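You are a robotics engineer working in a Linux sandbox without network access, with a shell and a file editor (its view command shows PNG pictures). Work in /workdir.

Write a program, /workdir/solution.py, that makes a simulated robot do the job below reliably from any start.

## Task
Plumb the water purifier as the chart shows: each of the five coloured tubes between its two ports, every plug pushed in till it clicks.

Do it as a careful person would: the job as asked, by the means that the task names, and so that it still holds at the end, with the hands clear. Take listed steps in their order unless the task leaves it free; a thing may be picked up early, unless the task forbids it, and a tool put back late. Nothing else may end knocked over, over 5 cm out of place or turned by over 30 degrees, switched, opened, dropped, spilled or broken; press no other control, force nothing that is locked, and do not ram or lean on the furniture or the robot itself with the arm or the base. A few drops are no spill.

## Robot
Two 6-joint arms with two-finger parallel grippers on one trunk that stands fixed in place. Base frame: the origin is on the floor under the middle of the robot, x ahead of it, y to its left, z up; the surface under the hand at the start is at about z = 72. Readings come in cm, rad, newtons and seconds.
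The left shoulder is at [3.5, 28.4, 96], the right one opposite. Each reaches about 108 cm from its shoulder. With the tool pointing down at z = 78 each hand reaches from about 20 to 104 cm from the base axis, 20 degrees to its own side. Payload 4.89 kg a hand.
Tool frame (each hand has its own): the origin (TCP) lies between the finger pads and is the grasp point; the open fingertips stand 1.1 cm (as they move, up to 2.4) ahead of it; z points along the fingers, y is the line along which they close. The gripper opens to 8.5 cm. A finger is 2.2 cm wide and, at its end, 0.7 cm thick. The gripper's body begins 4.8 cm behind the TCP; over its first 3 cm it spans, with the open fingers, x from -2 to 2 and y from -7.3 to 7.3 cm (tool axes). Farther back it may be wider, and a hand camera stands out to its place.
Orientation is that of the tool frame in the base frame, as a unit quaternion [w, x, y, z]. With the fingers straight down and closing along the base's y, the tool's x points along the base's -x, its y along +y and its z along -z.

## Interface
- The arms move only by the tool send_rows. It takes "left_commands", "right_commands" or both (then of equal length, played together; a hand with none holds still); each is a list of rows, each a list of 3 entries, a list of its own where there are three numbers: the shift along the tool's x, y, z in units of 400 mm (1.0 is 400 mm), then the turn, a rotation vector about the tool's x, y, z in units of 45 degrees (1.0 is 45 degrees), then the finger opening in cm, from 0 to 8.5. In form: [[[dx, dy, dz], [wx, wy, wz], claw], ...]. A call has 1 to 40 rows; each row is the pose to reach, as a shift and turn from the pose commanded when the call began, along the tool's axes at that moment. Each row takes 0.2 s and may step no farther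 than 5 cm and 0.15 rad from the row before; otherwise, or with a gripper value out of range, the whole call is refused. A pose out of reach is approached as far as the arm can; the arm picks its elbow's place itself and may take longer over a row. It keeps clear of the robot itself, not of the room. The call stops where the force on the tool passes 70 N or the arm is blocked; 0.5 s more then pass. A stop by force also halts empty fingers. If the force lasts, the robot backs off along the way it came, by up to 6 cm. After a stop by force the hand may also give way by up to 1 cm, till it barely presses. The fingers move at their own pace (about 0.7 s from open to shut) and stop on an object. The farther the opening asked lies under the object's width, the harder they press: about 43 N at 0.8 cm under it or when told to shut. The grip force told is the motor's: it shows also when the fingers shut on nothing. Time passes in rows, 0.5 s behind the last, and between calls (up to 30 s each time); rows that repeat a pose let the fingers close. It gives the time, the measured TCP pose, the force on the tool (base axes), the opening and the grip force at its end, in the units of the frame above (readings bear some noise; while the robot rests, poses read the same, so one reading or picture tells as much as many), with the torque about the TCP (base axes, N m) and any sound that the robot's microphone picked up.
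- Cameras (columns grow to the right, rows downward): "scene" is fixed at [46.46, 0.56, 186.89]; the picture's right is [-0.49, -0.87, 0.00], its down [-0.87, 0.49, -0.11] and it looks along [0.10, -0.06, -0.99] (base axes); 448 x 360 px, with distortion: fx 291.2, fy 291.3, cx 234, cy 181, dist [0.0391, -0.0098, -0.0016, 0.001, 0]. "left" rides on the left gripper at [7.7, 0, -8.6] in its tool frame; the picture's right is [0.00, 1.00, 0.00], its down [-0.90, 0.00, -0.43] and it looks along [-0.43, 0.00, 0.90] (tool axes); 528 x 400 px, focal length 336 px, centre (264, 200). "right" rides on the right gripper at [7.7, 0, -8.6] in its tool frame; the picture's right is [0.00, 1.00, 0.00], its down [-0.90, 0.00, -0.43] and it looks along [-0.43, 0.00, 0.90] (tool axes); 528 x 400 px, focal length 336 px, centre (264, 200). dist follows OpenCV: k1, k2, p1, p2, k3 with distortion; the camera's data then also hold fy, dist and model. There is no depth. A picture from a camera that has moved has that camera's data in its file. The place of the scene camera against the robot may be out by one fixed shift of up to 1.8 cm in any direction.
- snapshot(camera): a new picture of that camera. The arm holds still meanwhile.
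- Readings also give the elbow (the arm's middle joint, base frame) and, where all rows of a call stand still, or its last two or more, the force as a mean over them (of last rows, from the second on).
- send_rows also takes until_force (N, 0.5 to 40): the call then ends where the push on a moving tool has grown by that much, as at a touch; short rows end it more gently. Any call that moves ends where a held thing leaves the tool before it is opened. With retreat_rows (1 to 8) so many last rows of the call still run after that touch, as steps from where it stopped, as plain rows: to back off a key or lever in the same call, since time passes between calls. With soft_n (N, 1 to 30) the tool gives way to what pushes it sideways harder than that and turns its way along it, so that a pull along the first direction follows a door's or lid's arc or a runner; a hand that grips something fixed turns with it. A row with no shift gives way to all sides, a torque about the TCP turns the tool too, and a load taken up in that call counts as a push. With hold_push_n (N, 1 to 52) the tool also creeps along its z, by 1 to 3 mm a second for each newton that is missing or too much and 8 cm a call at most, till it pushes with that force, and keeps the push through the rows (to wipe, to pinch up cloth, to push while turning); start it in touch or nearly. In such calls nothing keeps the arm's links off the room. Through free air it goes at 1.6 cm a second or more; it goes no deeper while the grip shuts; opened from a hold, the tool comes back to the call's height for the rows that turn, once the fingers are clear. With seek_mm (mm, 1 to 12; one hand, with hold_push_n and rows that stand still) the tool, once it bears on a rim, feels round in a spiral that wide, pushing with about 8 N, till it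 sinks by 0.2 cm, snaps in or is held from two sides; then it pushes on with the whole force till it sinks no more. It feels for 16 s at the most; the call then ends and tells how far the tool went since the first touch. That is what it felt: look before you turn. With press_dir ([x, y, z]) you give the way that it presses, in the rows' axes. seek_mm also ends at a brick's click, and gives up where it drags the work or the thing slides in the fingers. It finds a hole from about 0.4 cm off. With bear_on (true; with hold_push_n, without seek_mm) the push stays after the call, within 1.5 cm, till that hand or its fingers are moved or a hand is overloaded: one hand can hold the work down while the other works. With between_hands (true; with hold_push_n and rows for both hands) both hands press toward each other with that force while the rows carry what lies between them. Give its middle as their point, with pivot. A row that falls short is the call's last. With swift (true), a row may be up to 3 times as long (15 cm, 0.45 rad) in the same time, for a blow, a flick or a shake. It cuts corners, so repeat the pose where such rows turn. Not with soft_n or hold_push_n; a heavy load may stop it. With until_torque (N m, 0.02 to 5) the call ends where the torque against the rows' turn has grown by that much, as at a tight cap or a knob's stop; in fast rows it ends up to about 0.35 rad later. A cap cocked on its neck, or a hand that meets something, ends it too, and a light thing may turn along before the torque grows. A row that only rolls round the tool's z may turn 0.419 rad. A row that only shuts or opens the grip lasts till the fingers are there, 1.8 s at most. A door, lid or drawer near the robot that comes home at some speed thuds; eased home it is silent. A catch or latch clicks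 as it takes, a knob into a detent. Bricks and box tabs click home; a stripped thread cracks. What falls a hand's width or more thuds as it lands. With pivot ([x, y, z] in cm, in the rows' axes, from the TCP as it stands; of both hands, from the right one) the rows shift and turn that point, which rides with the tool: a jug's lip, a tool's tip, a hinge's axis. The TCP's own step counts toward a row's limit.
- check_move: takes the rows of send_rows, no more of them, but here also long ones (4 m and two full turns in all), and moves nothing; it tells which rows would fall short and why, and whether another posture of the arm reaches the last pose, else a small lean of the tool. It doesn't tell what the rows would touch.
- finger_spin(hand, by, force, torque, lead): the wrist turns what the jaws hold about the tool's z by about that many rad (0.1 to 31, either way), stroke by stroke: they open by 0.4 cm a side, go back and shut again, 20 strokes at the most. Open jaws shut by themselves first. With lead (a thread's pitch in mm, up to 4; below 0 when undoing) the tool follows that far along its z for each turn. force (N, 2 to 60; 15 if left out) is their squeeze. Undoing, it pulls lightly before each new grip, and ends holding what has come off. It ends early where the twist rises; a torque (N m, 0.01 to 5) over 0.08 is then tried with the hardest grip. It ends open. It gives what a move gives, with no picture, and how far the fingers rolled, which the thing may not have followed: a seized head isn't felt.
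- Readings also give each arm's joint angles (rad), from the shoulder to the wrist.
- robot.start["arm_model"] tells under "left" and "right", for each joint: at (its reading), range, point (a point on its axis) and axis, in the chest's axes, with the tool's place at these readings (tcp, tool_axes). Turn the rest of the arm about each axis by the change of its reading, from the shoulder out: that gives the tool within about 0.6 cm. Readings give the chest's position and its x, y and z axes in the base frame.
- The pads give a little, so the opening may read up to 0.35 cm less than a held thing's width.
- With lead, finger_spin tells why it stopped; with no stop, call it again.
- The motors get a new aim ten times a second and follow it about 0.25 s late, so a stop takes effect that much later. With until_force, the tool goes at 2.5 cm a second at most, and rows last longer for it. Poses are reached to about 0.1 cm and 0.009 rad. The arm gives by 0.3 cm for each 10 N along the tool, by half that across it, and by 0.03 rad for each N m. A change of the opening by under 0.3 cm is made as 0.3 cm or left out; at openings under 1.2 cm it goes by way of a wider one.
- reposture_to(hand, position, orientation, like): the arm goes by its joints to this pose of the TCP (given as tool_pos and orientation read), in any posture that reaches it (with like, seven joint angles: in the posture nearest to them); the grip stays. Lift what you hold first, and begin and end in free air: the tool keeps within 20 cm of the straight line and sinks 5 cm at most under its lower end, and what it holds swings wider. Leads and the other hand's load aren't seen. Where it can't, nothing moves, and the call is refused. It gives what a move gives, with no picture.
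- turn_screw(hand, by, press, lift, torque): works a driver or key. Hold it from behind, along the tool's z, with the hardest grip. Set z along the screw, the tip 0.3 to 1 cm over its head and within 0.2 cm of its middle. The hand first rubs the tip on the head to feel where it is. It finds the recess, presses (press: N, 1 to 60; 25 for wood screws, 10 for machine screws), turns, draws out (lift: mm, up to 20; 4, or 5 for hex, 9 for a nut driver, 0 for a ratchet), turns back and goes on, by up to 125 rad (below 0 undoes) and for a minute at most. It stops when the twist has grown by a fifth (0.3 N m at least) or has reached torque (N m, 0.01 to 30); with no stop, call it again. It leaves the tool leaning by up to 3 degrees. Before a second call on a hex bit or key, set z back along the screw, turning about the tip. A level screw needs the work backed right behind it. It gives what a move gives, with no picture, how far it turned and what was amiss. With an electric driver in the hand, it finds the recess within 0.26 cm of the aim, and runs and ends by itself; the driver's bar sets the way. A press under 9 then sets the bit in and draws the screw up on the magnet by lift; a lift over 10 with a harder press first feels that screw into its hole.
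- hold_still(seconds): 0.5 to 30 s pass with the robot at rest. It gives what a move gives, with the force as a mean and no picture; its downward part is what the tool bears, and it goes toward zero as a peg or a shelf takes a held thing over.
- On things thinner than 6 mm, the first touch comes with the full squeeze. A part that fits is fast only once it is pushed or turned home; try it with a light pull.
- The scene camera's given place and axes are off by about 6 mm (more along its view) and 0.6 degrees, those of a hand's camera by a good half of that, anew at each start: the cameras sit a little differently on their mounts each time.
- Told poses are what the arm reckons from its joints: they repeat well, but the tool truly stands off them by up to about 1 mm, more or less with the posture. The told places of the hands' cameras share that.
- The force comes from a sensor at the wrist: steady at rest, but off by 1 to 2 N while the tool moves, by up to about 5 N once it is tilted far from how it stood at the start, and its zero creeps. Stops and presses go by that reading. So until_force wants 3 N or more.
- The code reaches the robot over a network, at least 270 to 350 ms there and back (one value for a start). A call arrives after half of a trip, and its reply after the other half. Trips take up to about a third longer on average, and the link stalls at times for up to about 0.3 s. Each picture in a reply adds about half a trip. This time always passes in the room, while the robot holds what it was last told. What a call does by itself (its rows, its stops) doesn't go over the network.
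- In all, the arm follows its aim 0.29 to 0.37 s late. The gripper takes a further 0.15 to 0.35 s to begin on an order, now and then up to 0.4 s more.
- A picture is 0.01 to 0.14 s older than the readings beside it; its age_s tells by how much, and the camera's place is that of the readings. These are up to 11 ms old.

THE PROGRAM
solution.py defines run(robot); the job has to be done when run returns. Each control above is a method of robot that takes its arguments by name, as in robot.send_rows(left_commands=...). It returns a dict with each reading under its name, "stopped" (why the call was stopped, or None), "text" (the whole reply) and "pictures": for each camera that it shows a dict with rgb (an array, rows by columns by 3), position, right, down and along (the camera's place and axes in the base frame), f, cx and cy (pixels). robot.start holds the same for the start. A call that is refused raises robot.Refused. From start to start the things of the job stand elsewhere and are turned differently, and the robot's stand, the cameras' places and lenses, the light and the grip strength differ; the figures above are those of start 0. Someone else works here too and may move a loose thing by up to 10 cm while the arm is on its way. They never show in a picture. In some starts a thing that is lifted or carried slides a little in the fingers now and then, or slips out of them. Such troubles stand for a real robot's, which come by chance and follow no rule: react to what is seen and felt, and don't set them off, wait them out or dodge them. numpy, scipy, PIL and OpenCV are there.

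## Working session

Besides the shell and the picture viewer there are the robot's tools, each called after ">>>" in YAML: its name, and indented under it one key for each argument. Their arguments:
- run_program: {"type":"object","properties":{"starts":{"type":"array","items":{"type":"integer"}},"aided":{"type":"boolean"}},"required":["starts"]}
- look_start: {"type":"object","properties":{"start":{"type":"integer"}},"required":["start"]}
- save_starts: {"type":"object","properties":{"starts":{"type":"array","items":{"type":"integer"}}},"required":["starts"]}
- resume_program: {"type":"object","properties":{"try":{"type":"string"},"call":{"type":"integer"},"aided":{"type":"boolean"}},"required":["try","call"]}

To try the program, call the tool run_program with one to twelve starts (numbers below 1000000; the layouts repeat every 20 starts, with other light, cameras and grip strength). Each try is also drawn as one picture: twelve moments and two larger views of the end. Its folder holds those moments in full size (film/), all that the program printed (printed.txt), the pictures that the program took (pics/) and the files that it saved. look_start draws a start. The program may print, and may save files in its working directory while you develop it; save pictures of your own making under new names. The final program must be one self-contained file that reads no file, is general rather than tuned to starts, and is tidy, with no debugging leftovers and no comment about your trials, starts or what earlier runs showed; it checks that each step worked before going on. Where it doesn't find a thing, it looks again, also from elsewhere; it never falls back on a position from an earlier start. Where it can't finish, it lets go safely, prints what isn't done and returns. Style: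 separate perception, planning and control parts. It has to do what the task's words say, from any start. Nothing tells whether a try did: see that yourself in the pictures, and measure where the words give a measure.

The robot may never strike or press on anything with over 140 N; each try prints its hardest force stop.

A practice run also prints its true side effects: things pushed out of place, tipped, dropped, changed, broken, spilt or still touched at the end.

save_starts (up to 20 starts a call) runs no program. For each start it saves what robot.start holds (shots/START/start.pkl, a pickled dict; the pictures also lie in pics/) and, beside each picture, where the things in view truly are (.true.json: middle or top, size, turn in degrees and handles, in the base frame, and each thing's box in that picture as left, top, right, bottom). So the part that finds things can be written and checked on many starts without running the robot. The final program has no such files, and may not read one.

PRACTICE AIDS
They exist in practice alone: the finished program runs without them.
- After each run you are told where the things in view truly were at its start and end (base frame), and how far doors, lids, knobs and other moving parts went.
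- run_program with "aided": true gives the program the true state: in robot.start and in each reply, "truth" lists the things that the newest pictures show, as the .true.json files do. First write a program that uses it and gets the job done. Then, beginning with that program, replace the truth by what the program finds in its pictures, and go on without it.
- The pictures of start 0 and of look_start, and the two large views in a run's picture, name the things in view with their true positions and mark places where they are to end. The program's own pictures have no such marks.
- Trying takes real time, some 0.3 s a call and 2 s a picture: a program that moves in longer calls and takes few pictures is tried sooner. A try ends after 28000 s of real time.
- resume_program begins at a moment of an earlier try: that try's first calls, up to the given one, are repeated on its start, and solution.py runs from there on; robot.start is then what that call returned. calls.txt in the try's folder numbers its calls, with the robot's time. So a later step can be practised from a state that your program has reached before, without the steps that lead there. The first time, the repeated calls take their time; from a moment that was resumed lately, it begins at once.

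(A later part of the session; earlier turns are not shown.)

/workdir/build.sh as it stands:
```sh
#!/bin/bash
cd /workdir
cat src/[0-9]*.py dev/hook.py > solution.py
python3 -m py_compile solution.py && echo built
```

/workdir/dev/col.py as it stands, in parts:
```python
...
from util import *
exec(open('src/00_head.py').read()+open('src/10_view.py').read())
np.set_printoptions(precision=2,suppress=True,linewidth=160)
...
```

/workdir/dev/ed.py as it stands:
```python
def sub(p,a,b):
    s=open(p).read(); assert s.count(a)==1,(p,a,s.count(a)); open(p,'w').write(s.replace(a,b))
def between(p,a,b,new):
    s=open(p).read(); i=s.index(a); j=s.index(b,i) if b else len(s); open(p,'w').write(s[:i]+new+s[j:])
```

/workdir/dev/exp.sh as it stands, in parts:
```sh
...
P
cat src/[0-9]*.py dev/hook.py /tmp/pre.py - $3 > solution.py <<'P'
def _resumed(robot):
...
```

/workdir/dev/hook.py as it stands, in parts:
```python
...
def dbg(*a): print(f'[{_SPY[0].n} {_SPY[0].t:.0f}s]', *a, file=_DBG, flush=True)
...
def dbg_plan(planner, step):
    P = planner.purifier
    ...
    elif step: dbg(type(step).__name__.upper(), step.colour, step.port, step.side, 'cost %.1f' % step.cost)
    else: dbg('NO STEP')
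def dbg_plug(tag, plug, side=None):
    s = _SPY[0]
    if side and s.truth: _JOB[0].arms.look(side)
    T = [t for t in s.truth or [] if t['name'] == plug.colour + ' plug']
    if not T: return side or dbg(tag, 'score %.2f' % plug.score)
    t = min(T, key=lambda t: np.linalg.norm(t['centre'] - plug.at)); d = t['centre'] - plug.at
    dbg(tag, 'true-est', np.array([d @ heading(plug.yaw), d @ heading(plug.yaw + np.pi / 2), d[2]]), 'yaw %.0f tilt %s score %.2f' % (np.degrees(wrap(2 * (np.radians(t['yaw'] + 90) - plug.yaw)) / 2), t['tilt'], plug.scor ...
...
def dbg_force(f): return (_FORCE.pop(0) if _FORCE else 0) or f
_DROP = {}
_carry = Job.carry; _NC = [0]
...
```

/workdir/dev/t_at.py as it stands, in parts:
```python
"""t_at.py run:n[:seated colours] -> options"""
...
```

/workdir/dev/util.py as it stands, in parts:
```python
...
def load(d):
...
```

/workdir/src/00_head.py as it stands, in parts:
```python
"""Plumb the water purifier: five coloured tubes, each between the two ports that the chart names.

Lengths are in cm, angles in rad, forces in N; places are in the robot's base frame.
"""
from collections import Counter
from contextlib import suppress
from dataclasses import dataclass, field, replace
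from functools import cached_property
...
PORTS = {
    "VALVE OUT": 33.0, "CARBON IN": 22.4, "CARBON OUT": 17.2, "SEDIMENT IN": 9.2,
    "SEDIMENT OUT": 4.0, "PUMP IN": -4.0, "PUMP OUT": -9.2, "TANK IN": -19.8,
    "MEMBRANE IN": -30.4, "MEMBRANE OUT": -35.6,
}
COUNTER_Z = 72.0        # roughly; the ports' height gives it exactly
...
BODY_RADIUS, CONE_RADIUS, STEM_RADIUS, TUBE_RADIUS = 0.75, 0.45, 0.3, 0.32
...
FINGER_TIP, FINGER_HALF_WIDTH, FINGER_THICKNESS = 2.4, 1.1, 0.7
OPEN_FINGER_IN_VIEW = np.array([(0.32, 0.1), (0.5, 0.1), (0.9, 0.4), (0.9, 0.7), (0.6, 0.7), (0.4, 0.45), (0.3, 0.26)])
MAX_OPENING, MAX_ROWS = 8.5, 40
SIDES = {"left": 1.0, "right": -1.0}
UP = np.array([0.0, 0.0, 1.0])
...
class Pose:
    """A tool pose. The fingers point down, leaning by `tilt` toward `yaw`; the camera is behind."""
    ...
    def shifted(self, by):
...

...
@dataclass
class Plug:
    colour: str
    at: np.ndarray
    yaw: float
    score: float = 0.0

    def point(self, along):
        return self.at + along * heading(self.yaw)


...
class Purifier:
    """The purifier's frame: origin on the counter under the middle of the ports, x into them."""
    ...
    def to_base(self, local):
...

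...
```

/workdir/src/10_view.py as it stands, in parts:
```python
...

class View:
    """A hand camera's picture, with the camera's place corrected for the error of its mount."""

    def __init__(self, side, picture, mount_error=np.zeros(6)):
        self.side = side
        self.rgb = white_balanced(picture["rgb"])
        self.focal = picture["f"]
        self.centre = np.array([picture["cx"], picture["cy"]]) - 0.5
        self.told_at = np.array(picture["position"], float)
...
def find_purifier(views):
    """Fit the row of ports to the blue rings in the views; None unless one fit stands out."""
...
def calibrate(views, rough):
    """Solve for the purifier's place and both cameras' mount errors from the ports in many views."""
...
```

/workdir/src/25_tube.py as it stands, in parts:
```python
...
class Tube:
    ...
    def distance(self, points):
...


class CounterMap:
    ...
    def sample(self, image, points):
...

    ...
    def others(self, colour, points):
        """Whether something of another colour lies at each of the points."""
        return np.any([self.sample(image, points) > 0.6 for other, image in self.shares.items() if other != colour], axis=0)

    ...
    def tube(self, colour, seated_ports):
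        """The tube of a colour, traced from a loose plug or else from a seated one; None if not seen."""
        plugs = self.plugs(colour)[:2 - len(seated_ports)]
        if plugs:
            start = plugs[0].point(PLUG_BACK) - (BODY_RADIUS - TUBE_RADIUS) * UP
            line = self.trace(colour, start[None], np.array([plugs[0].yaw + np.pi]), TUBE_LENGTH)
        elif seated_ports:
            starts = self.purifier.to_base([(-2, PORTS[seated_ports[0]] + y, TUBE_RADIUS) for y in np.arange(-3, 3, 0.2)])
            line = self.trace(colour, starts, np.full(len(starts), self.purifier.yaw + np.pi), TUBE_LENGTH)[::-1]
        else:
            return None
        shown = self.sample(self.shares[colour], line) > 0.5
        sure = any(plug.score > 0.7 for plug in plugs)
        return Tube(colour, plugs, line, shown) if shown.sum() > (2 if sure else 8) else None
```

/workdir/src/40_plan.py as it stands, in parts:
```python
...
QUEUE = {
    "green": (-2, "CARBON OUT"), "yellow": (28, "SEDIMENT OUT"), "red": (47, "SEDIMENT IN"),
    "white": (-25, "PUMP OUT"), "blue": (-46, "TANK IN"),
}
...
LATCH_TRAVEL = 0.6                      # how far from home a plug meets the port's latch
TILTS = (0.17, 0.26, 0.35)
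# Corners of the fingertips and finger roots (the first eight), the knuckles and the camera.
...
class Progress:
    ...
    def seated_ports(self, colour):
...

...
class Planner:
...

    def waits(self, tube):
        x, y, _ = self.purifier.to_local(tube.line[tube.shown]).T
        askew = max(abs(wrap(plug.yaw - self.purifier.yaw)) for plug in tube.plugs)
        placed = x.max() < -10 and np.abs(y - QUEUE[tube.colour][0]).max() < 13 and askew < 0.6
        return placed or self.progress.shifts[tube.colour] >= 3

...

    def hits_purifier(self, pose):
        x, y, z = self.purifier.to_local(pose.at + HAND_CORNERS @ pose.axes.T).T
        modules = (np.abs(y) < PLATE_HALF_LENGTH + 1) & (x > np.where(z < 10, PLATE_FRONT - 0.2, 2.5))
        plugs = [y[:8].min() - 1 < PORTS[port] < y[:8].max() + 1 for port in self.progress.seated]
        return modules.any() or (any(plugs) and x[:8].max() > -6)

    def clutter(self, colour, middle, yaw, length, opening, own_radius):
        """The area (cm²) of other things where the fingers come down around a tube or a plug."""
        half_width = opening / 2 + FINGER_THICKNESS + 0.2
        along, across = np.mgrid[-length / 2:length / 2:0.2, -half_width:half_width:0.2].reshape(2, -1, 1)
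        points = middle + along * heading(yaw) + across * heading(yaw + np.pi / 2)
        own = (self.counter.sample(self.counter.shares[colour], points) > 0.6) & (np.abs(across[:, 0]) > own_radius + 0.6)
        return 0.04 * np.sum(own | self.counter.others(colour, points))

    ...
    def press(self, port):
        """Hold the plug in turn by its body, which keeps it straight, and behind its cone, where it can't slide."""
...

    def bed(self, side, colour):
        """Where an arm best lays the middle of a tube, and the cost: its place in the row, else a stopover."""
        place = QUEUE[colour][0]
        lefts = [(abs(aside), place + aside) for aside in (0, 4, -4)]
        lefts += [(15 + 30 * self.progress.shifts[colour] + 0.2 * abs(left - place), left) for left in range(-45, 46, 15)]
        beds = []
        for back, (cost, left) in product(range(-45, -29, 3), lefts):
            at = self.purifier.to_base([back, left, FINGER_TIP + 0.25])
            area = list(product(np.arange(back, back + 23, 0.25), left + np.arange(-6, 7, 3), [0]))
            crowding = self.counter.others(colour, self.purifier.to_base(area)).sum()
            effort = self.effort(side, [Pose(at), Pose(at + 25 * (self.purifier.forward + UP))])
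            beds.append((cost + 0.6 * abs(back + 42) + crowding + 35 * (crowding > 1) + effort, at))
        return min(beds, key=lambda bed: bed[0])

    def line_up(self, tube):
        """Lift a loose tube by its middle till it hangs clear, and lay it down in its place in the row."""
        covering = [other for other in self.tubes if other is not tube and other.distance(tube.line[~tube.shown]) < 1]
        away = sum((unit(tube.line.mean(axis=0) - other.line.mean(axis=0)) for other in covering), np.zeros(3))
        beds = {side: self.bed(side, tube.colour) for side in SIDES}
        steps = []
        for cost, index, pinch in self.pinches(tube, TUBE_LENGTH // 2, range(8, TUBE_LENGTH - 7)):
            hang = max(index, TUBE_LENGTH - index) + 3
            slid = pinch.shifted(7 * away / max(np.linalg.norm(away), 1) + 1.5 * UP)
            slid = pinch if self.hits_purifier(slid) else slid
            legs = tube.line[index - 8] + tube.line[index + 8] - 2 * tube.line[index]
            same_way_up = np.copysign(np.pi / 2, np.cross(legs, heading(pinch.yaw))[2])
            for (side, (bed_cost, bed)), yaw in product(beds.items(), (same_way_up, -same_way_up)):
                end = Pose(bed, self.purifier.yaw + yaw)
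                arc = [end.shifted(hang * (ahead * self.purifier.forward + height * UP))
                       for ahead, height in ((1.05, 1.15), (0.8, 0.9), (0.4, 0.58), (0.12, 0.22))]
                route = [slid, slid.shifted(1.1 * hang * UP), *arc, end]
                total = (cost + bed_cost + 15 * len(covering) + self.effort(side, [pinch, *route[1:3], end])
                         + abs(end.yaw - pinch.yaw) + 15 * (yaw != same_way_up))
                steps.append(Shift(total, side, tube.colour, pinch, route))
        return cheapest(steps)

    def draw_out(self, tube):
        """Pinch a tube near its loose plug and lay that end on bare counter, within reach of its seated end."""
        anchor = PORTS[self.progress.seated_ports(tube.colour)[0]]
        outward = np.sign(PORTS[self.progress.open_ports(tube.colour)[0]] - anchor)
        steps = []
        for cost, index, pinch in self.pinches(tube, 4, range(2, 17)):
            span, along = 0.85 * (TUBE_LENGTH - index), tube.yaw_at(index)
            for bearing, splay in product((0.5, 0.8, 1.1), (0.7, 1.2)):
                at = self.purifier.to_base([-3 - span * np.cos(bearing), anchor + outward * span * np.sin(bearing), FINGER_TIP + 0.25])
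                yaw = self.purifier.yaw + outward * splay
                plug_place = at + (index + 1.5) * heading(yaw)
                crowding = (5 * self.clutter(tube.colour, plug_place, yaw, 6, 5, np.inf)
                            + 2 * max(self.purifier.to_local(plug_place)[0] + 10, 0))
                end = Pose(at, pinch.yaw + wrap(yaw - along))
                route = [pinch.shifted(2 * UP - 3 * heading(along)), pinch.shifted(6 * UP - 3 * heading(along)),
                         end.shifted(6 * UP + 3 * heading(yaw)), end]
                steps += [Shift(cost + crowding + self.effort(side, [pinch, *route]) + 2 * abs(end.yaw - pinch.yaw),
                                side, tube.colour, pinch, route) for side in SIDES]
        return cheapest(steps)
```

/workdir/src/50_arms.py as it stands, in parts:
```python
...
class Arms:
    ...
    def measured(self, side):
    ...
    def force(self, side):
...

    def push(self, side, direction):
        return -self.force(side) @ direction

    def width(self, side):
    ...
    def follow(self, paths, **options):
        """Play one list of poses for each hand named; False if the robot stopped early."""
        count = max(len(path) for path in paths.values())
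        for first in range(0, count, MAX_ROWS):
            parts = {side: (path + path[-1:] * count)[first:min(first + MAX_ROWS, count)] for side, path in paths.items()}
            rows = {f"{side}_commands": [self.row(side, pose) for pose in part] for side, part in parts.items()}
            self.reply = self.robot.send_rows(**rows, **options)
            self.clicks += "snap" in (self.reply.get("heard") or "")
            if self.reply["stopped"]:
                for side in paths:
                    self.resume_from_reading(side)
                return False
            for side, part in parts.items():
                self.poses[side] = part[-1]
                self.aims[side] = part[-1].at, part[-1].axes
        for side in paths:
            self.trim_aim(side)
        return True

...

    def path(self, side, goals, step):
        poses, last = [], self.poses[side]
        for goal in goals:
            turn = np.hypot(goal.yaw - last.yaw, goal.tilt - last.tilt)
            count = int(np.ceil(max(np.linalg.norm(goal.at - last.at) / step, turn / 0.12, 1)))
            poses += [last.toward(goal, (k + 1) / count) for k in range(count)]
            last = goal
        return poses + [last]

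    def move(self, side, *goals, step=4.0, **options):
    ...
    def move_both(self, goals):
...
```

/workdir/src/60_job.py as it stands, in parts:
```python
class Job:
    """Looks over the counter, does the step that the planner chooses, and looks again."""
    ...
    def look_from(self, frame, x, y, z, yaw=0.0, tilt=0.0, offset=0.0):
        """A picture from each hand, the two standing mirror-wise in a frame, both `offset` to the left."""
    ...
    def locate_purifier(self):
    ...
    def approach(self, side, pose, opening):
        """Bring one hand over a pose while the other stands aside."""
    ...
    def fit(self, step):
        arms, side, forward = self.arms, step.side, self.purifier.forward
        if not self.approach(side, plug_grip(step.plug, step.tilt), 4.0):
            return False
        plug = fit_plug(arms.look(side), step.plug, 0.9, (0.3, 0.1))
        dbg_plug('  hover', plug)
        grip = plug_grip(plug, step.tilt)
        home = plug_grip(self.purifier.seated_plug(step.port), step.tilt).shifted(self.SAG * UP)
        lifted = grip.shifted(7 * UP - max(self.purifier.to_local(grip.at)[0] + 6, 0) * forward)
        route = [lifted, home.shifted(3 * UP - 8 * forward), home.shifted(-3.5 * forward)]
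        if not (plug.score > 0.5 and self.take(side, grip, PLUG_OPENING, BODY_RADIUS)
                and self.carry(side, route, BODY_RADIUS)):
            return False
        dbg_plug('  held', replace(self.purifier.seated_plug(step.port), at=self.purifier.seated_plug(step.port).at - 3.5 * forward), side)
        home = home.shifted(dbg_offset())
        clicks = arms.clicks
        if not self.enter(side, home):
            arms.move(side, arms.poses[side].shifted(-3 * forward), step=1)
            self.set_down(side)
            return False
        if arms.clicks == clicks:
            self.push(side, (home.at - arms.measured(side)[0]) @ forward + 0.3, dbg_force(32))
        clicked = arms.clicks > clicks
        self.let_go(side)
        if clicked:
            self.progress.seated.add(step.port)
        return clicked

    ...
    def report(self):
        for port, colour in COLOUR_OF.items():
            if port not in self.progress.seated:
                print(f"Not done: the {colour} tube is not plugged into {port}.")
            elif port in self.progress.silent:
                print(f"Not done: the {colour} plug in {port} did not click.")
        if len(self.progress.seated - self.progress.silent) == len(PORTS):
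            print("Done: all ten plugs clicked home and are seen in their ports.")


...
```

```bash
cd /workdir && python3 - <<'E'
import sys; sys.path.insert(0,'dev')
from ed import *
between('src/40_plan.py',"    def bed(self","    def line_up(self",'''    def bed(self, side, tube):
        """Where an arm best lays the middle of a tube, and the cost: its place in the row, else a stopover."""
        place, stopover = QUEUE[tube.colour][0], 15 + 30 * self.progress.shifts[tube.colour]
        lefts = [(abs(aside), place + aside) for aside in (0, 4, -4)]
        lefts += [(stopover + 0.2 * abs(left - place), left) for left in range(-45, 46, 15)]
        beds = []
        for back, (cost, left) in product(range(-45, -29, 3), lefts):
            at = self.purifier.to_base([back, left, FINGER_TIP + 0.25])
            area = self.purifier.to_base(list(product(range(back, back + 23), range(left - 6, left + 7), [0])))
            overlaps = sum(other.distance(area) < 1 for other in self.tubes if other is not tube)
            crowding = self.counter.others(tube.colour, area).sum() + 30 * overlaps
            effort = self.effort(side, [Pose(at), Pose(at + 25 * (self.purifier.forward + UP))])
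            beds.append((cost + 0.6 * abs(back + 42) + crowding + effort, at))
        return min(beds, key=lambda bed: bed[0])

''')
sub('src/40_plan.py',"self.bed(side, tube.colour)","self.bed(side, tube)")
E
python3 dev/t_at.py 017_start15:24,40 017_start18:24,40,55 017_start6:24,437 017_start0:24 016_start11:24,39,55 016_start10:24; ./build.sh
```

```text
017_start15 24 3.5s [('g', ('l', 9, -45, -6)), ('y', ('r', 6, -45, 28)), ('r', ('l', 22, -42, 15)), ('w', ('r', 9, -42, -45)), ('b', ('r', -2, -45, -50))] -> ('Shift', 'blue')
017_start15 40 3.2s [('g', ('l', 5, -45, -2)), ('y', ('r', 6, -45, 28)), ('r', ('l', 22, -42, 15)), ('w', ('r', 30, -45, -25))] -> ('Shift', 'green')
017_start18 24 3.4s [('g', ('l', 16, -42, 30)), ('y', ('l', -1, -42, 28)), ('r', ('r', 29, -42, -45)), ('w', ('r', 15, -42, -29)), ('b', ('r', 14, -42, -46))] -> ('Shift', 'yellow')
017_start18 40 3.1s [('g', ('l', 16, -42, 45)), ('r', ('r', 29, -42, -45)), ('w', ('r', -5, -42, -25)), ('b', ('r', 14, -42, -46))] -> ('Shift', 'white')
017_start18 55 2.8s [('g', ('l', 16, -42, 45)), ('r', ('r', 29, -42, -45)), ('b', ('r', 14, -42, -46))] -> ('Shift', 'blue')
017_start6 24 3.0s [('g', ('l', 17, -42, 15)), ('y', ('l', -1, -42, 28)), ('r', ('l', 41, -42, 47)), ('b', ('r', 62, -42, -46))] -> ('Shift', 'yellow')
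017_start6 437 1.2s [('b', ('l', 28, -42, -15))] -> ('Shift', 'blue')
017_start0 24 3.2s [('g', ('l', 16, -42, 30)), ('y', ('r', 20, -42, -15)), ('r', ('l', 16, -39, 51)), ('w', ('r', 13, -39, -45)), ('b', ('r', 12, -39, -46))] -> ('Shift', 'blue')
016_start11 24 3.2s [('g', ('l', 6, -45, 2)), ('y', ('r', 8, -45, 28)), ('r', ('l', 21, -45, 15)), ('w', ('r', -3, -39, -25)), ('b', ('l', 45, -45, -30))] -> ('Shift', 'white')
016_start11 39 2.9s [('g', ('l', 6, -45, 2)), ('y', ('r', 9, -45, 28)), ('r', ('l', 21, -45, 15)), ('b', ('r', 19, -33, -46))] -> ('Shift', 'green')
016_start11 55 2.6s [('g', ('l', 3, -45, -2)), ('r', ('l', 21, -45, 15)), ('b', ('r', 19, -33, -46))] -> ('Shift', 'green')
016_start10 24 3.3s [('g', ('l', 15, -45, -2)), ('y', ('l', 29, -42, 45)), ('r', ('l', -7, -42, 47)), ('w', ('r', 1, -42, -29)), ('b', ('r', -3, -42, -46))] -> ('Shift', 'red')
built
```

```bash
cd /workdir && python3 - <<'E'
import re
p='src/60_job.py'; s=open(p).read()
drop=[l for l in s.splitlines(True) if re.match(r'\s*(dbg\w*\(|if not done: dbg|log = \[\]|log\.append|home = home\.shifted\(dbg_offset|short = self\.arms)',l)]
for l in drop: s=s.replace(l,'')
s=s.replace('dbg_force(32)','32').replace('Done: all ten plugs clicked home and are seen in their ports.','Done: all ten plugs clicked home.')
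open(p,'w').write(s)
h=open('dev/hook.py').read()
h=h[:h.index('def dbg_plug')]+'''def _wrap(cls, name, after):
    f = getattr(cls, name)
    def g(self, *a, **k):
        r = f(self, *a, **k); after(self, r, *a); return r
    setattr(cls, name, g)
_wrap(Planner, 'next_step', lambda s, r, u: (u and dbg('  CLOSE LOOK', u), dbg_plan(s, r)))
for _n in ('shift', 'fit', 'press'): _wrap(Job, _n, lambda s, r, st: r or dbg('  SETBACK'))
_wrap(Job, 'holds', lambda s, r, side, rad: r or dbg('  NOT HELD width %.2f' % s.arms.width(side)))
_wrap(Job, 'carry', lambda s, r, *a: r or dbg('  CARRY FAILED'))
_wrap(Job, 'enter', lambda s, r, side, home: dbg('  seek', s.arms.measured(side)[0] - home.at, 'None None' if r else 'FAILED'))
_wrap(Arms, 'grip', lambda s, r, side, o: o or dbg('  take short 0.00 width %.2f grip %.0f' % (s.width(side), s.reply[side + '_grip_force'])))
_push = Job.push
def _p(self, side, travel, force):
    F = []; f = self.arms.push; c = self.arms.clicks
    self.arms.push = lambda *a: F.append(f(*a)) or F[-1]
    _push(self, side, travel, force); del self.arms.push
    dbg('  push', self.arms.clicks > c, ' '.join('0:%.0f' % x for x in F))
Job.push = _p
'''+h[h.index('_DROP = {}'):]
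open('dev/hook.py','w').write(h)
E
cat src/[0-9]*.py > /tmp/final.py; grep -n "dbg" /tmp/final.py; awk 'length>120{print FILENAME":"FNR": "length}' src/*.py; python3 -m pyflakes /tmp/final.py 2>&1 | head; wc -l /tmp/final.py; cat src/60_job.py
```

```text
src/25_tube.py:56: 124
src/25_tube.py:85: 122
src/40_plan.py:120: 122
src/40_plan.py:207: 135
src/50_arms.py:47: 122
src/60_job.py:62: 127
src/60_job.py:87: 121
src/60_job.py:117: 127
python3.13: No module named pyflakes
1021 /tmp/final.py
class Job:
    """Looks over the counter, does the step that the planner chooses, and looks again."""
    MAX_LOOKS = 60
    SAG = 0.1       # how far the stem of a held plug hangs below its aim

    def __init__(self, robot):
        self.arms = Arms(robot)
        self.reach = {side: Reach(robot.start, side) for side in SIDES}
        self.progress = Progress()
        self.purifier = None

    def work(self):
        if not self.locate_purifier():
            print("The purifier was not found.")
            return
        doers = {Shift: self.shift, Fit: self.fit, Press: self.press}
        fruitless = 0
        for _ in range(self.MAX_LOOKS):
            views = self.survey(fruitless)
            unlatched = self.check_ports(views)
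            if len(self.progress.seated) == len(PORTS):
                return
            planner = Planner(CounterMap(views, self.purifier), self.reach, self.progress)
            step = planner.next_step(unlatched)
            if step is None:
                fruitless += 1
                if fruitless > 4:
                    return
                continue
            fruitless = 0
            done = doers[type(step)](step)
            self.progress.setbacks[step.colour] = 0 if done else self.progress.setbacks[step.colour] + 1

    # --- looking

    def look_from(self, frame, x, y, z, yaw=0.0, tilt=0.0, offset=0.0):
        """A picture from each hand, the two standing mirror-wise in a frame, both `offset` to the left."""
        self.arms.opening = dict.fromkeys(SIDES, MAX_OPENING)
        self.arms.move_both({side: Pose(frame.to_base([x, offset + y * sign, z]), frame.yaw + yaw * sign, tilt)
                             for side, sign in SIDES.items()})
        return [self.arms.look(side) for side in SIDES]

    def locate_purifier(self):
        robot_frame = Purifier(COUNTER_Z * UP, 0.0)
        for vantage in ((50, 22, 26, 0, 0.4), (56, 18, 28, 0, 0.35), (46, 30, 30, 0, 0.45), (62, 26, 30, 0, 0.3)):
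            views = self.look_from(robot_frame, *vantage)
            rough = find_purifier(views)
            if rough is None:
                continue
            for close in ((-16, 22, 18, 0, 0.6), (-9, 24, 15, 0.55, 0.3), (-9, 24, 15, -0.55, 0.3),
                          (-8, 20, 14, 0, 0), (-9, 20, 12, 0, 0.65)):
                views += self.look_from(rough, *close)
            if found := calibrate(views, rough):
                self.purifier, self.arms.mounts = found
                return True
        return False

    def survey(self, variant):
        """Four pictures that cover the counter; each variant takes them from other places."""
        x, y, z = ((-37, 0, 33), (-30, 7, 36), (-34, -7, 40), (-24, 0, 30))[variant % 4]
        nearer = np.copysign(13.5, sum(pose.at[1] for pose in self.arms.poses.values()))
        return [view for offset in (nearer, -nearer) for view in self.look_from(self.purifier, x, 27, z, 0, -0.05, y + offset)]

    def check_ports(self, views):
        """Look closely at each port that is not as believed; return those in which a plug stands unlatched."""
        unlatched = []
        for port in PORTS:
            if plug_in_port(views, self.purifier, port) == (port in self.progress.seated):
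                continue
            side = "left" if self.purifier.port(port)[1] > 0 else "right"
            self.approach(side, Pose(self.purifier.to_base([-9, PORTS[port], 9]), self.purifier.yaw, 0.25), MAX_OPENING)
            view = self.arms.look(side)
            filled = plug_in_port([view], self.purifier, port)
            if filled and port not in self.progress.seated:
                unlatched.append(port)
            elif not filled and find_port(view, self.purifier, port) is not None:
                self.progress.seated.discard(port)
                self.progress.silent.discard(port)
        return unlatched

    # --- handling

    def approach(self, side, pose, opening):
        """Bring one hand over a pose while the other stands aside."""
        self.arms.opening[side] = opening
        aside = {other: Pose(np.array([45, 54 * sign, 104.0])) for other, sign in SIDES.items()}
        return self.arms.move_both({**aside, side: pose.shifted(12 * UP)}) and self.arms.move(side, pose.shifted(6 * UP))

    def take(self, side, pose, opening, radius):
        """Come down on a pose and shut the fingers; unless they hold a thing of this radius, let go again."""
        self.arms.opening[side] = opening
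        self.arms.move(side, pose.shifted(1.8 * UP), step=1.5)
        self.arms.move(side, pose, step=0.5, until_force=8)
        self.arms.grip(side, 0)
        if self.holds(side, radius):
            return True
        self.let_go(side)
        return False

    def holds(self, side, radius):
        return -0.35 < self.arms.width(side) - 2 * radius < 0.15

    def carry(self, side, route, radius):
        """Carry what is held along a route; if it snags or is lost, set it down and return False."""
        guard = {"until_force": 10} if self.progress.seated else {}
        if self.arms.move(side, *route, step=2.5, **guard) and self.holds(side, radius):
            return True
        self.set_down(side)
        return False

    def set_down(self, side):
        """Lower whatever is still in the hand onto the counter, away from the modules, and let go."""
        if self.arms.width(side) > 0.15:
            pose = self.arms.poses[side]
            x, y, z = self.purifier.to_local(pose.at)
            for height in (z, FINGER_TIP + 0.3):
                self.arms.move(side, replace(pose, at=self.purifier.to_base([min(x, -12), y, height])), step=1, until_force=10)
        self.let_go(side)

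    def let_go(self, side, opening=4.0):
        self.arms.grip(side, opening)
        pose, back = self.arms.poses[side], -self.purifier.forward
        self.arms.move(side, pose.shifted(4 * UP + 0.4 * back), pose.shifted(11 * UP + 2 * back), step=2)

    def enter(self, side, home):
        """Bring the stem up to the port and feel it into the hole, as far as the latch."""
        arms, forward, clicks = self.arms, self.purifier.forward, self.arms.clicks
        arms.move(side, home.shifted(0.3 * forward), step=0.25, until_force=6)
        if arms.clicks == clicks:
            arms.feel_for_hole(side, forward)
            arms.move(side, replace(home, at=arms.poses[side].at))
        sank = (home.at - arms.measured(side)[0]) @ forward < LATCH_TRAVEL + 0.45
        return arms.clicks > clicks or (sank and self.holds(side, BODY_RADIUS))

    def push(self, side, travel, force):
        """Push on, a little at a time, up to a click, a travel or a force; rock a plug that wedges."""
        arms, (forward, left, _) = self.arms, self.purifier.axes.T
        clicks, start = arms.clicks, arms.measured(side)[0]
        rocking = (0.4 * UP, 0.25 * left, -0.15 * UP, -0.25 * left)
        for _ in range(int((travel + 2) / 0.25)):
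            load = arms.push(side, forward)
            if arms.clicks > clicks or (arms.measured(side)[0] - start) @ forward > travel or load > force:
                break
            aim = arms.poses[side].shifted(0.25 * forward)
            arms.move(side, aim, *[aim.shifted(by) for by in rocking if load > 20], aim, step=0.26)
        arms.move(side, replace(arms.poses[side], at=arms.measured(side)[0]))

    # --- the steps

    def shift(self, step):
        side, end = step.side, step.route[-1]
        if not (self.approach(side, step.pinch, TUBE_OPENING) and self.take(side, step.pinch, TUBE_OPENING, TUBE_RADIUS)
                and self.carry(side, [*step.route[:-1], end.shifted(1.5 * UP)], TUBE_RADIUS)):
            return False
        self.arms.move(side, end, step=0.5, until_force=8)
        self.let_go(side, 6.0)
        self.progress.shifts[step.colour] += 1
        return True

    def fit(self, step):
        arms, side, forward = self.arms, step.side, self.purifier.forward
        if not self.approach(side, plug_grip(step.plug, step.tilt), 4.0):
            return False
        plug = fit_plug(arms.look(side), step.plug, 0.9, (0.3, 0.1))
        grip = plug_grip(plug, step.tilt)
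        home = plug_grip(self.purifier.seated_plug(step.port), step.tilt).shifted(self.SAG * UP)
        lifted = grip.shifted(7 * UP - max(self.purifier.to_local(grip.at)[0] + 6, 0) * forward)
        route = [lifted, home.shifted(3 * UP - 8 * forward), home.shifted(-3.5 * forward)]
        if not (plug.score > 0.5 and self.take(side, grip, PLUG_OPENING, BODY_RADIUS)
                and self.carry(side, route, BODY_RADIUS)):
            return False
        clicks = arms.clicks
        if not self.enter(side, home):
            arms.move(side, arms.poses[side].shifted(-3 * forward), step=1)
            self.set_down(side)
            return False
        if arms.clicks == clicks:
            self.push(side, (home.at - arms.measured(side)[0]) @ forward + 0.3, 32)
        clicked = arms.clicks > clicks
        self.let_go(side)
        if clicked:
            self.progress.seated.add(step.port)
        return clicked

    def press(self, step):
        side, clicks = step.side, self.arms.clicks
        if self.approach(side, step.grip, TUBE_OPENING) and self.take(side, step.grip, TUBE_OPENING, step.radius):
            self.push(side, LATCH_TRAVEL + (0.4 if step.radius == BODY_RADIUS else 1.2), 42)
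            self.let_go(side)
        if self.arms.clicks == clicks:
            if self.progress.setbacks[step.colour] < 6:
                return False
            self.progress.silent.add(step.port)
        self.progress.seated.add(step.port)
        return True

    # --- the end

    def stand_clear(self):
        for side in SIDES:
            if self.arms.opening[side] == 0:
                self.set_down(side)

    def report(self):
        for port, colour in COLOUR_OF.items():
            if port not in self.progress.seated:
                print(f"Not done: the {colour} tube is not plugged into {port}.")
            elif port in self.progress.silent:
                print(f"Not done: the {colour} plug in {port} did not click.")
        if len(self.progress.seated - self.progress.silent) == len(PORTS):
            print("Done: all ten plugs clicked home.")


def run(robot):
    job = Job(robot)
    try:
        job.work()
    except robot.Refused as refusal:
        print(f"A call was refused: {refusal}")
        with suppress(robot.Refused):
            job.stand_clear()
    job.report()
```

```bash
cd /workdir && python3 - <<'E'
import sys; sys.path.insert(0,'dev')
from ed import *
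p='src/00_head.py'
sub(p,'''"""Plumb the water purifier: five coloured tubes, each between the two ports that the chart names.

''','''"""Plumb the water purifier: five coloured tubes, each between the two ports that the chart names.

The hand cameras find the purifier by its ports and trace the tubes on the counter. The tubes are
first laid apart in a row; then each plug is carried to its port and pushed in till it clicks. The
counter and the ports are looked at again after every step.

''')
sub(p,"class Plug:\n    colour","class Plug:\n    \"\"\"A level plug; its stem points toward `yaw`. `score` tells how well it was seen.\"\"\"\n    colour")
sub(p,"OPEN_FINGER_IN_VIEW = np.array([(0.32, 0.1), (0.5, 0.1), (0.9, 0.4), (0.9, 0.7), (0.6, 0.7), (0.4, 0.45), (0.3, 0.26)])\n","")
p='src/10_view.py'
sub(p,"class View:","# The outline of one open finger in its hand's picture, in focal lengths from the centre.\nOPEN_FINGER = np.array([(0.32, 0.1), (0.5, 0.1), (0.9, 0.4), (0.9, 0.7), (0.6, 0.7), (0.4, 0.45), (0.3, 0.26)])\n\n\nclass View:")
sub(p,"OPEN_FINGER_IN_VIEW","OPEN_FINGER")
p='src/25_tube.py'
sub(p,'''        return np.any([self.sample(image, points) > 0.6 for other, image in self.shares.items() if other != colour], axis=0)''','''        images = [image for other, image in self.shares.items() if other != colour]
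        return np.any([self.sample(image, points) > 0.6 for image in images], axis=0)''')
sub(p,'''            starts = self.purifier.to_base([(-2, PORTS[seated_ports[0]] + y, TUBE_RADIUS) for y in np.arange(-3, 3, 0.2)])
''','''            lefts = PORTS[seated_ports[0]] + np.arange(-3, 3, 0.2)
            starts = self.purifier.to_base([(-2, left, TUBE_RADIUS) for left in lefts])
''')
p='src/40_plan.py'
sub(p,'''        own = (self.counter.sample(self.counter.shares[colour], points) > 0.6) & (np.abs(across[:, 0]) > own_radius + 0.6)
''','''        beside = np.abs(across[:, 0]) > own_radius + 0.6
        own = beside & (self.counter.sample(self.counter.shares[colour], points) > 0.6)
''')
sub(p,'''                at = self.purifier.to_base([-3 - span * np.cos(bearing), anchor + outward * span * np.sin(bearing), FINGER_TIP + 0.25])
''','''                back, left = -3 - span * np.cos(bearing), anchor + outward * span * np.sin(bearing)
                at = self.purifier.to_base([back, left, LAY_HEIGHT])
''')
sub(p,"at = self.purifier.to_base([back, left, FINGER_TIP + 0.25])","at = self.purifier.to_base([back, left, LAY_HEIGHT])")
sub(p,"TILTS = (","LAY_HEIGHT = FINGER_TIP + 0.25          # of the tool over the counter, as it lays a tube down\nTILTS = (")
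sub(p,"    def waits(self, tube):\n","    def waits(self, tube):\n        \"\"\"Whether a loose tube lies in its place in the row, or has been moved often enough.\"\"\"\n")
sub(p,"    def hits_purifier(self, pose):\n","    def hits_purifier(self, pose):\n        \"\"\"Whether the hand would meet the modules or a seated plug.\"\"\"\n")
p='src/50_arms.py'
sub(p,'''            parts = {side: (path + path[-1:] * count)[first:min(first + MAX_ROWS, count)] for side, path in paths.items()}
''','''            batch = slice(first, min(first + MAX_ROWS, count))
            parts = {side: (path + path[-1:] * count)[batch] for side, path in paths.items()}
''')
sub(p,"    def push(self, side, direction):\n        return -self.force(side) @ direction","    def load(self, side, direction):\n        \"\"\"How hard a hand pushes along a direction.\"\"\"\n        return -self.force(side) @ direction")
sub(p,"    def path(self, side, goals, step):\n","    def path(self, side, goals, step):\n        \"\"\"Poses at most `step` apart through the goals; the last is repeated, so that the hand settles.\"\"\"\n")
p='src/60_job.py'
sub(p,"arms.push(side, forward)","arms.load(side, forward)")
between(p,"    MAX_LOOKS = 60","    def __init__",'''    MAX_LOOKS = 60
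    SAG = 0.1                       # how far the stem of a held plug hangs below its aim
    FIT_FORCE, PRESS_FORCE = 32, 42
    # Where the hands look from (x, y, height over the counter, yaw, tilt): to find the purifier, in the
    # robot's frame; to measure it, in its own. Then the middles of the surveys (x, y, height).
    SEARCH_VANTAGES = ((50, 22, 26, 0, 0.4), (56, 18, 28, 0, 0.35), (46, 30, 30, 0, 0.45), (62, 26, 30, 0, 0.3))
    CLOSE_VANTAGES = ((-16, 22, 18, 0, 0.6), (-9, 24, 15, 0.55, 0.3), (-9, 24, 15, -0.55, 0.3),
                      (-8, 20, 14, 0, 0), (-9, 20, 12, 0, 0.65))
    SURVEYS = ((-37, 0, 33), (-30, 7, 36), (-34, -7, 40), (-24, 0, 30))

''')
sub(p,"if fruitless > 4:","if fruitless > len(self.SURVEYS):")
between(p,"    def locate_purifier","    def check_ports",'''    def locate_purifier(self):
        """Find the purifier from afar, then measure it and the cameras' mounts from close by."""
        robot_frame = Purifier(COUNTER_Z * UP, 0.0)
        for vantage in self.SEARCH_VANTAGES:
            views = self.look_from(robot_frame, *vantage)
            rough = find_purifier(views)
            if rough is None:
                continue
            for close in self.CLOSE_VANTAGES:
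                views += self.look_from(rough, *close)
            if found := calibrate(views, rough):
                self.purifier, self.arms.mounts = found
                return True
        return False

    def survey(self, variant):
        """Four pictures that cover the counter; each variant takes them from other places."""
        x, y, z = self.SURVEYS[variant % len(self.SURVEYS)]
        nearer = np.copysign(13.5, sum(pose.at[1] for pose in self.arms.poses.values()))
        return [view for offset in (nearer, -nearer)
                for view in self.look_from(self.purifier, x, 27, z, tilt=-0.05, offset=y + offset)]

''')
sub(p,'''            self.approach(side, Pose(self.purifier.to_base([-9, PORTS[port], 9]), self.purifier.yaw, 0.25), MAX_OPENING)
''','''            before_port = Pose(self.purifier.to_base([-9, PORTS[port], 9]), self.purifier.yaw, 0.25)
            self.approach(side, before_port, MAX_OPENING)
''')
sub(p,'''        aside = {other: Pose(np.array([45, 54 * sign, 104.0])) for other, sign in SIDES.items()}
        return self.arms.move_both({**aside, side: pose.shifted(12 * UP)}) and self.arms.move(side, pose.shifted(6 * UP))
''','''        goals = {other: Pose(np.array([45, 54 * sign, 104.0])) for other, sign in SIDES.items()}
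        goals[side] = pose.shifted(12 * UP)
        return self.arms.move_both(goals) and self.arms.move(side, pose.shifted(6 * UP))
''')
sub(p,'''            for height in (z, FINGER_TIP + 0.3):
                self.arms.move(side, replace(pose, at=self.purifier.to_base([min(x, -12), y, height])), step=1, until_force=10)
''','''            for height in (z, LAY_HEIGHT):
                goal = replace(pose, at=self.purifier.to_base([min(x, -12), y, height]))
                self.arms.move(side, goal, step=1, until_force=10)
''')
sub(p,"@ forward + 0.3, 32)","@ forward + 0.3, self.FIT_FORCE)")
sub(p,"else 1.2), 42)","else 1.2), self.PRESS_FORCE)")
sub(p,"    # --- the steps\n","    # --- the steps; each tells whether it worked\n")
sub(p,"    def press(self, step):\n","    def press(self, step):\n        \"\"\"A plug that stays silent time after time is left as it stands, so that the rest gets done.\"\"\"\n")
E
sed -i 's/f = self.arms.push;/f = self.arms.load;/; s/self.arms.push = /self.arms.load = /; s/del self.arms.push/del self.arms.load/' dev/hook.py
awk 'length>120{print FILENAME":"FNR": "length}' src/*.py; ./build.sh; python3 dev/t_at.py 017_start6:24,437 017_start16:478 017_start15:264
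```

```text
built
017_start6 24 2.3s [('g', ('l', 17, -42, 15)), ('y', ('l', -1, -42, 28)), ('r', ('l', 41, -42, 47)), ('b', ('r', 62, -42, -46))] -> ('Shift', 'yellow')
017_start6 437 1.0s [('b', ('l', 28, -42, -15))] -> ('Shift', 'blue')
017_start16 478 1.0s [('b', ('r', -7, -42, -46))] -> ('Shift', 'blue')
017_start15 264 1.4s [('y', ('l', -2, -42, 28))] -> ('Shift', 'yellow')
```

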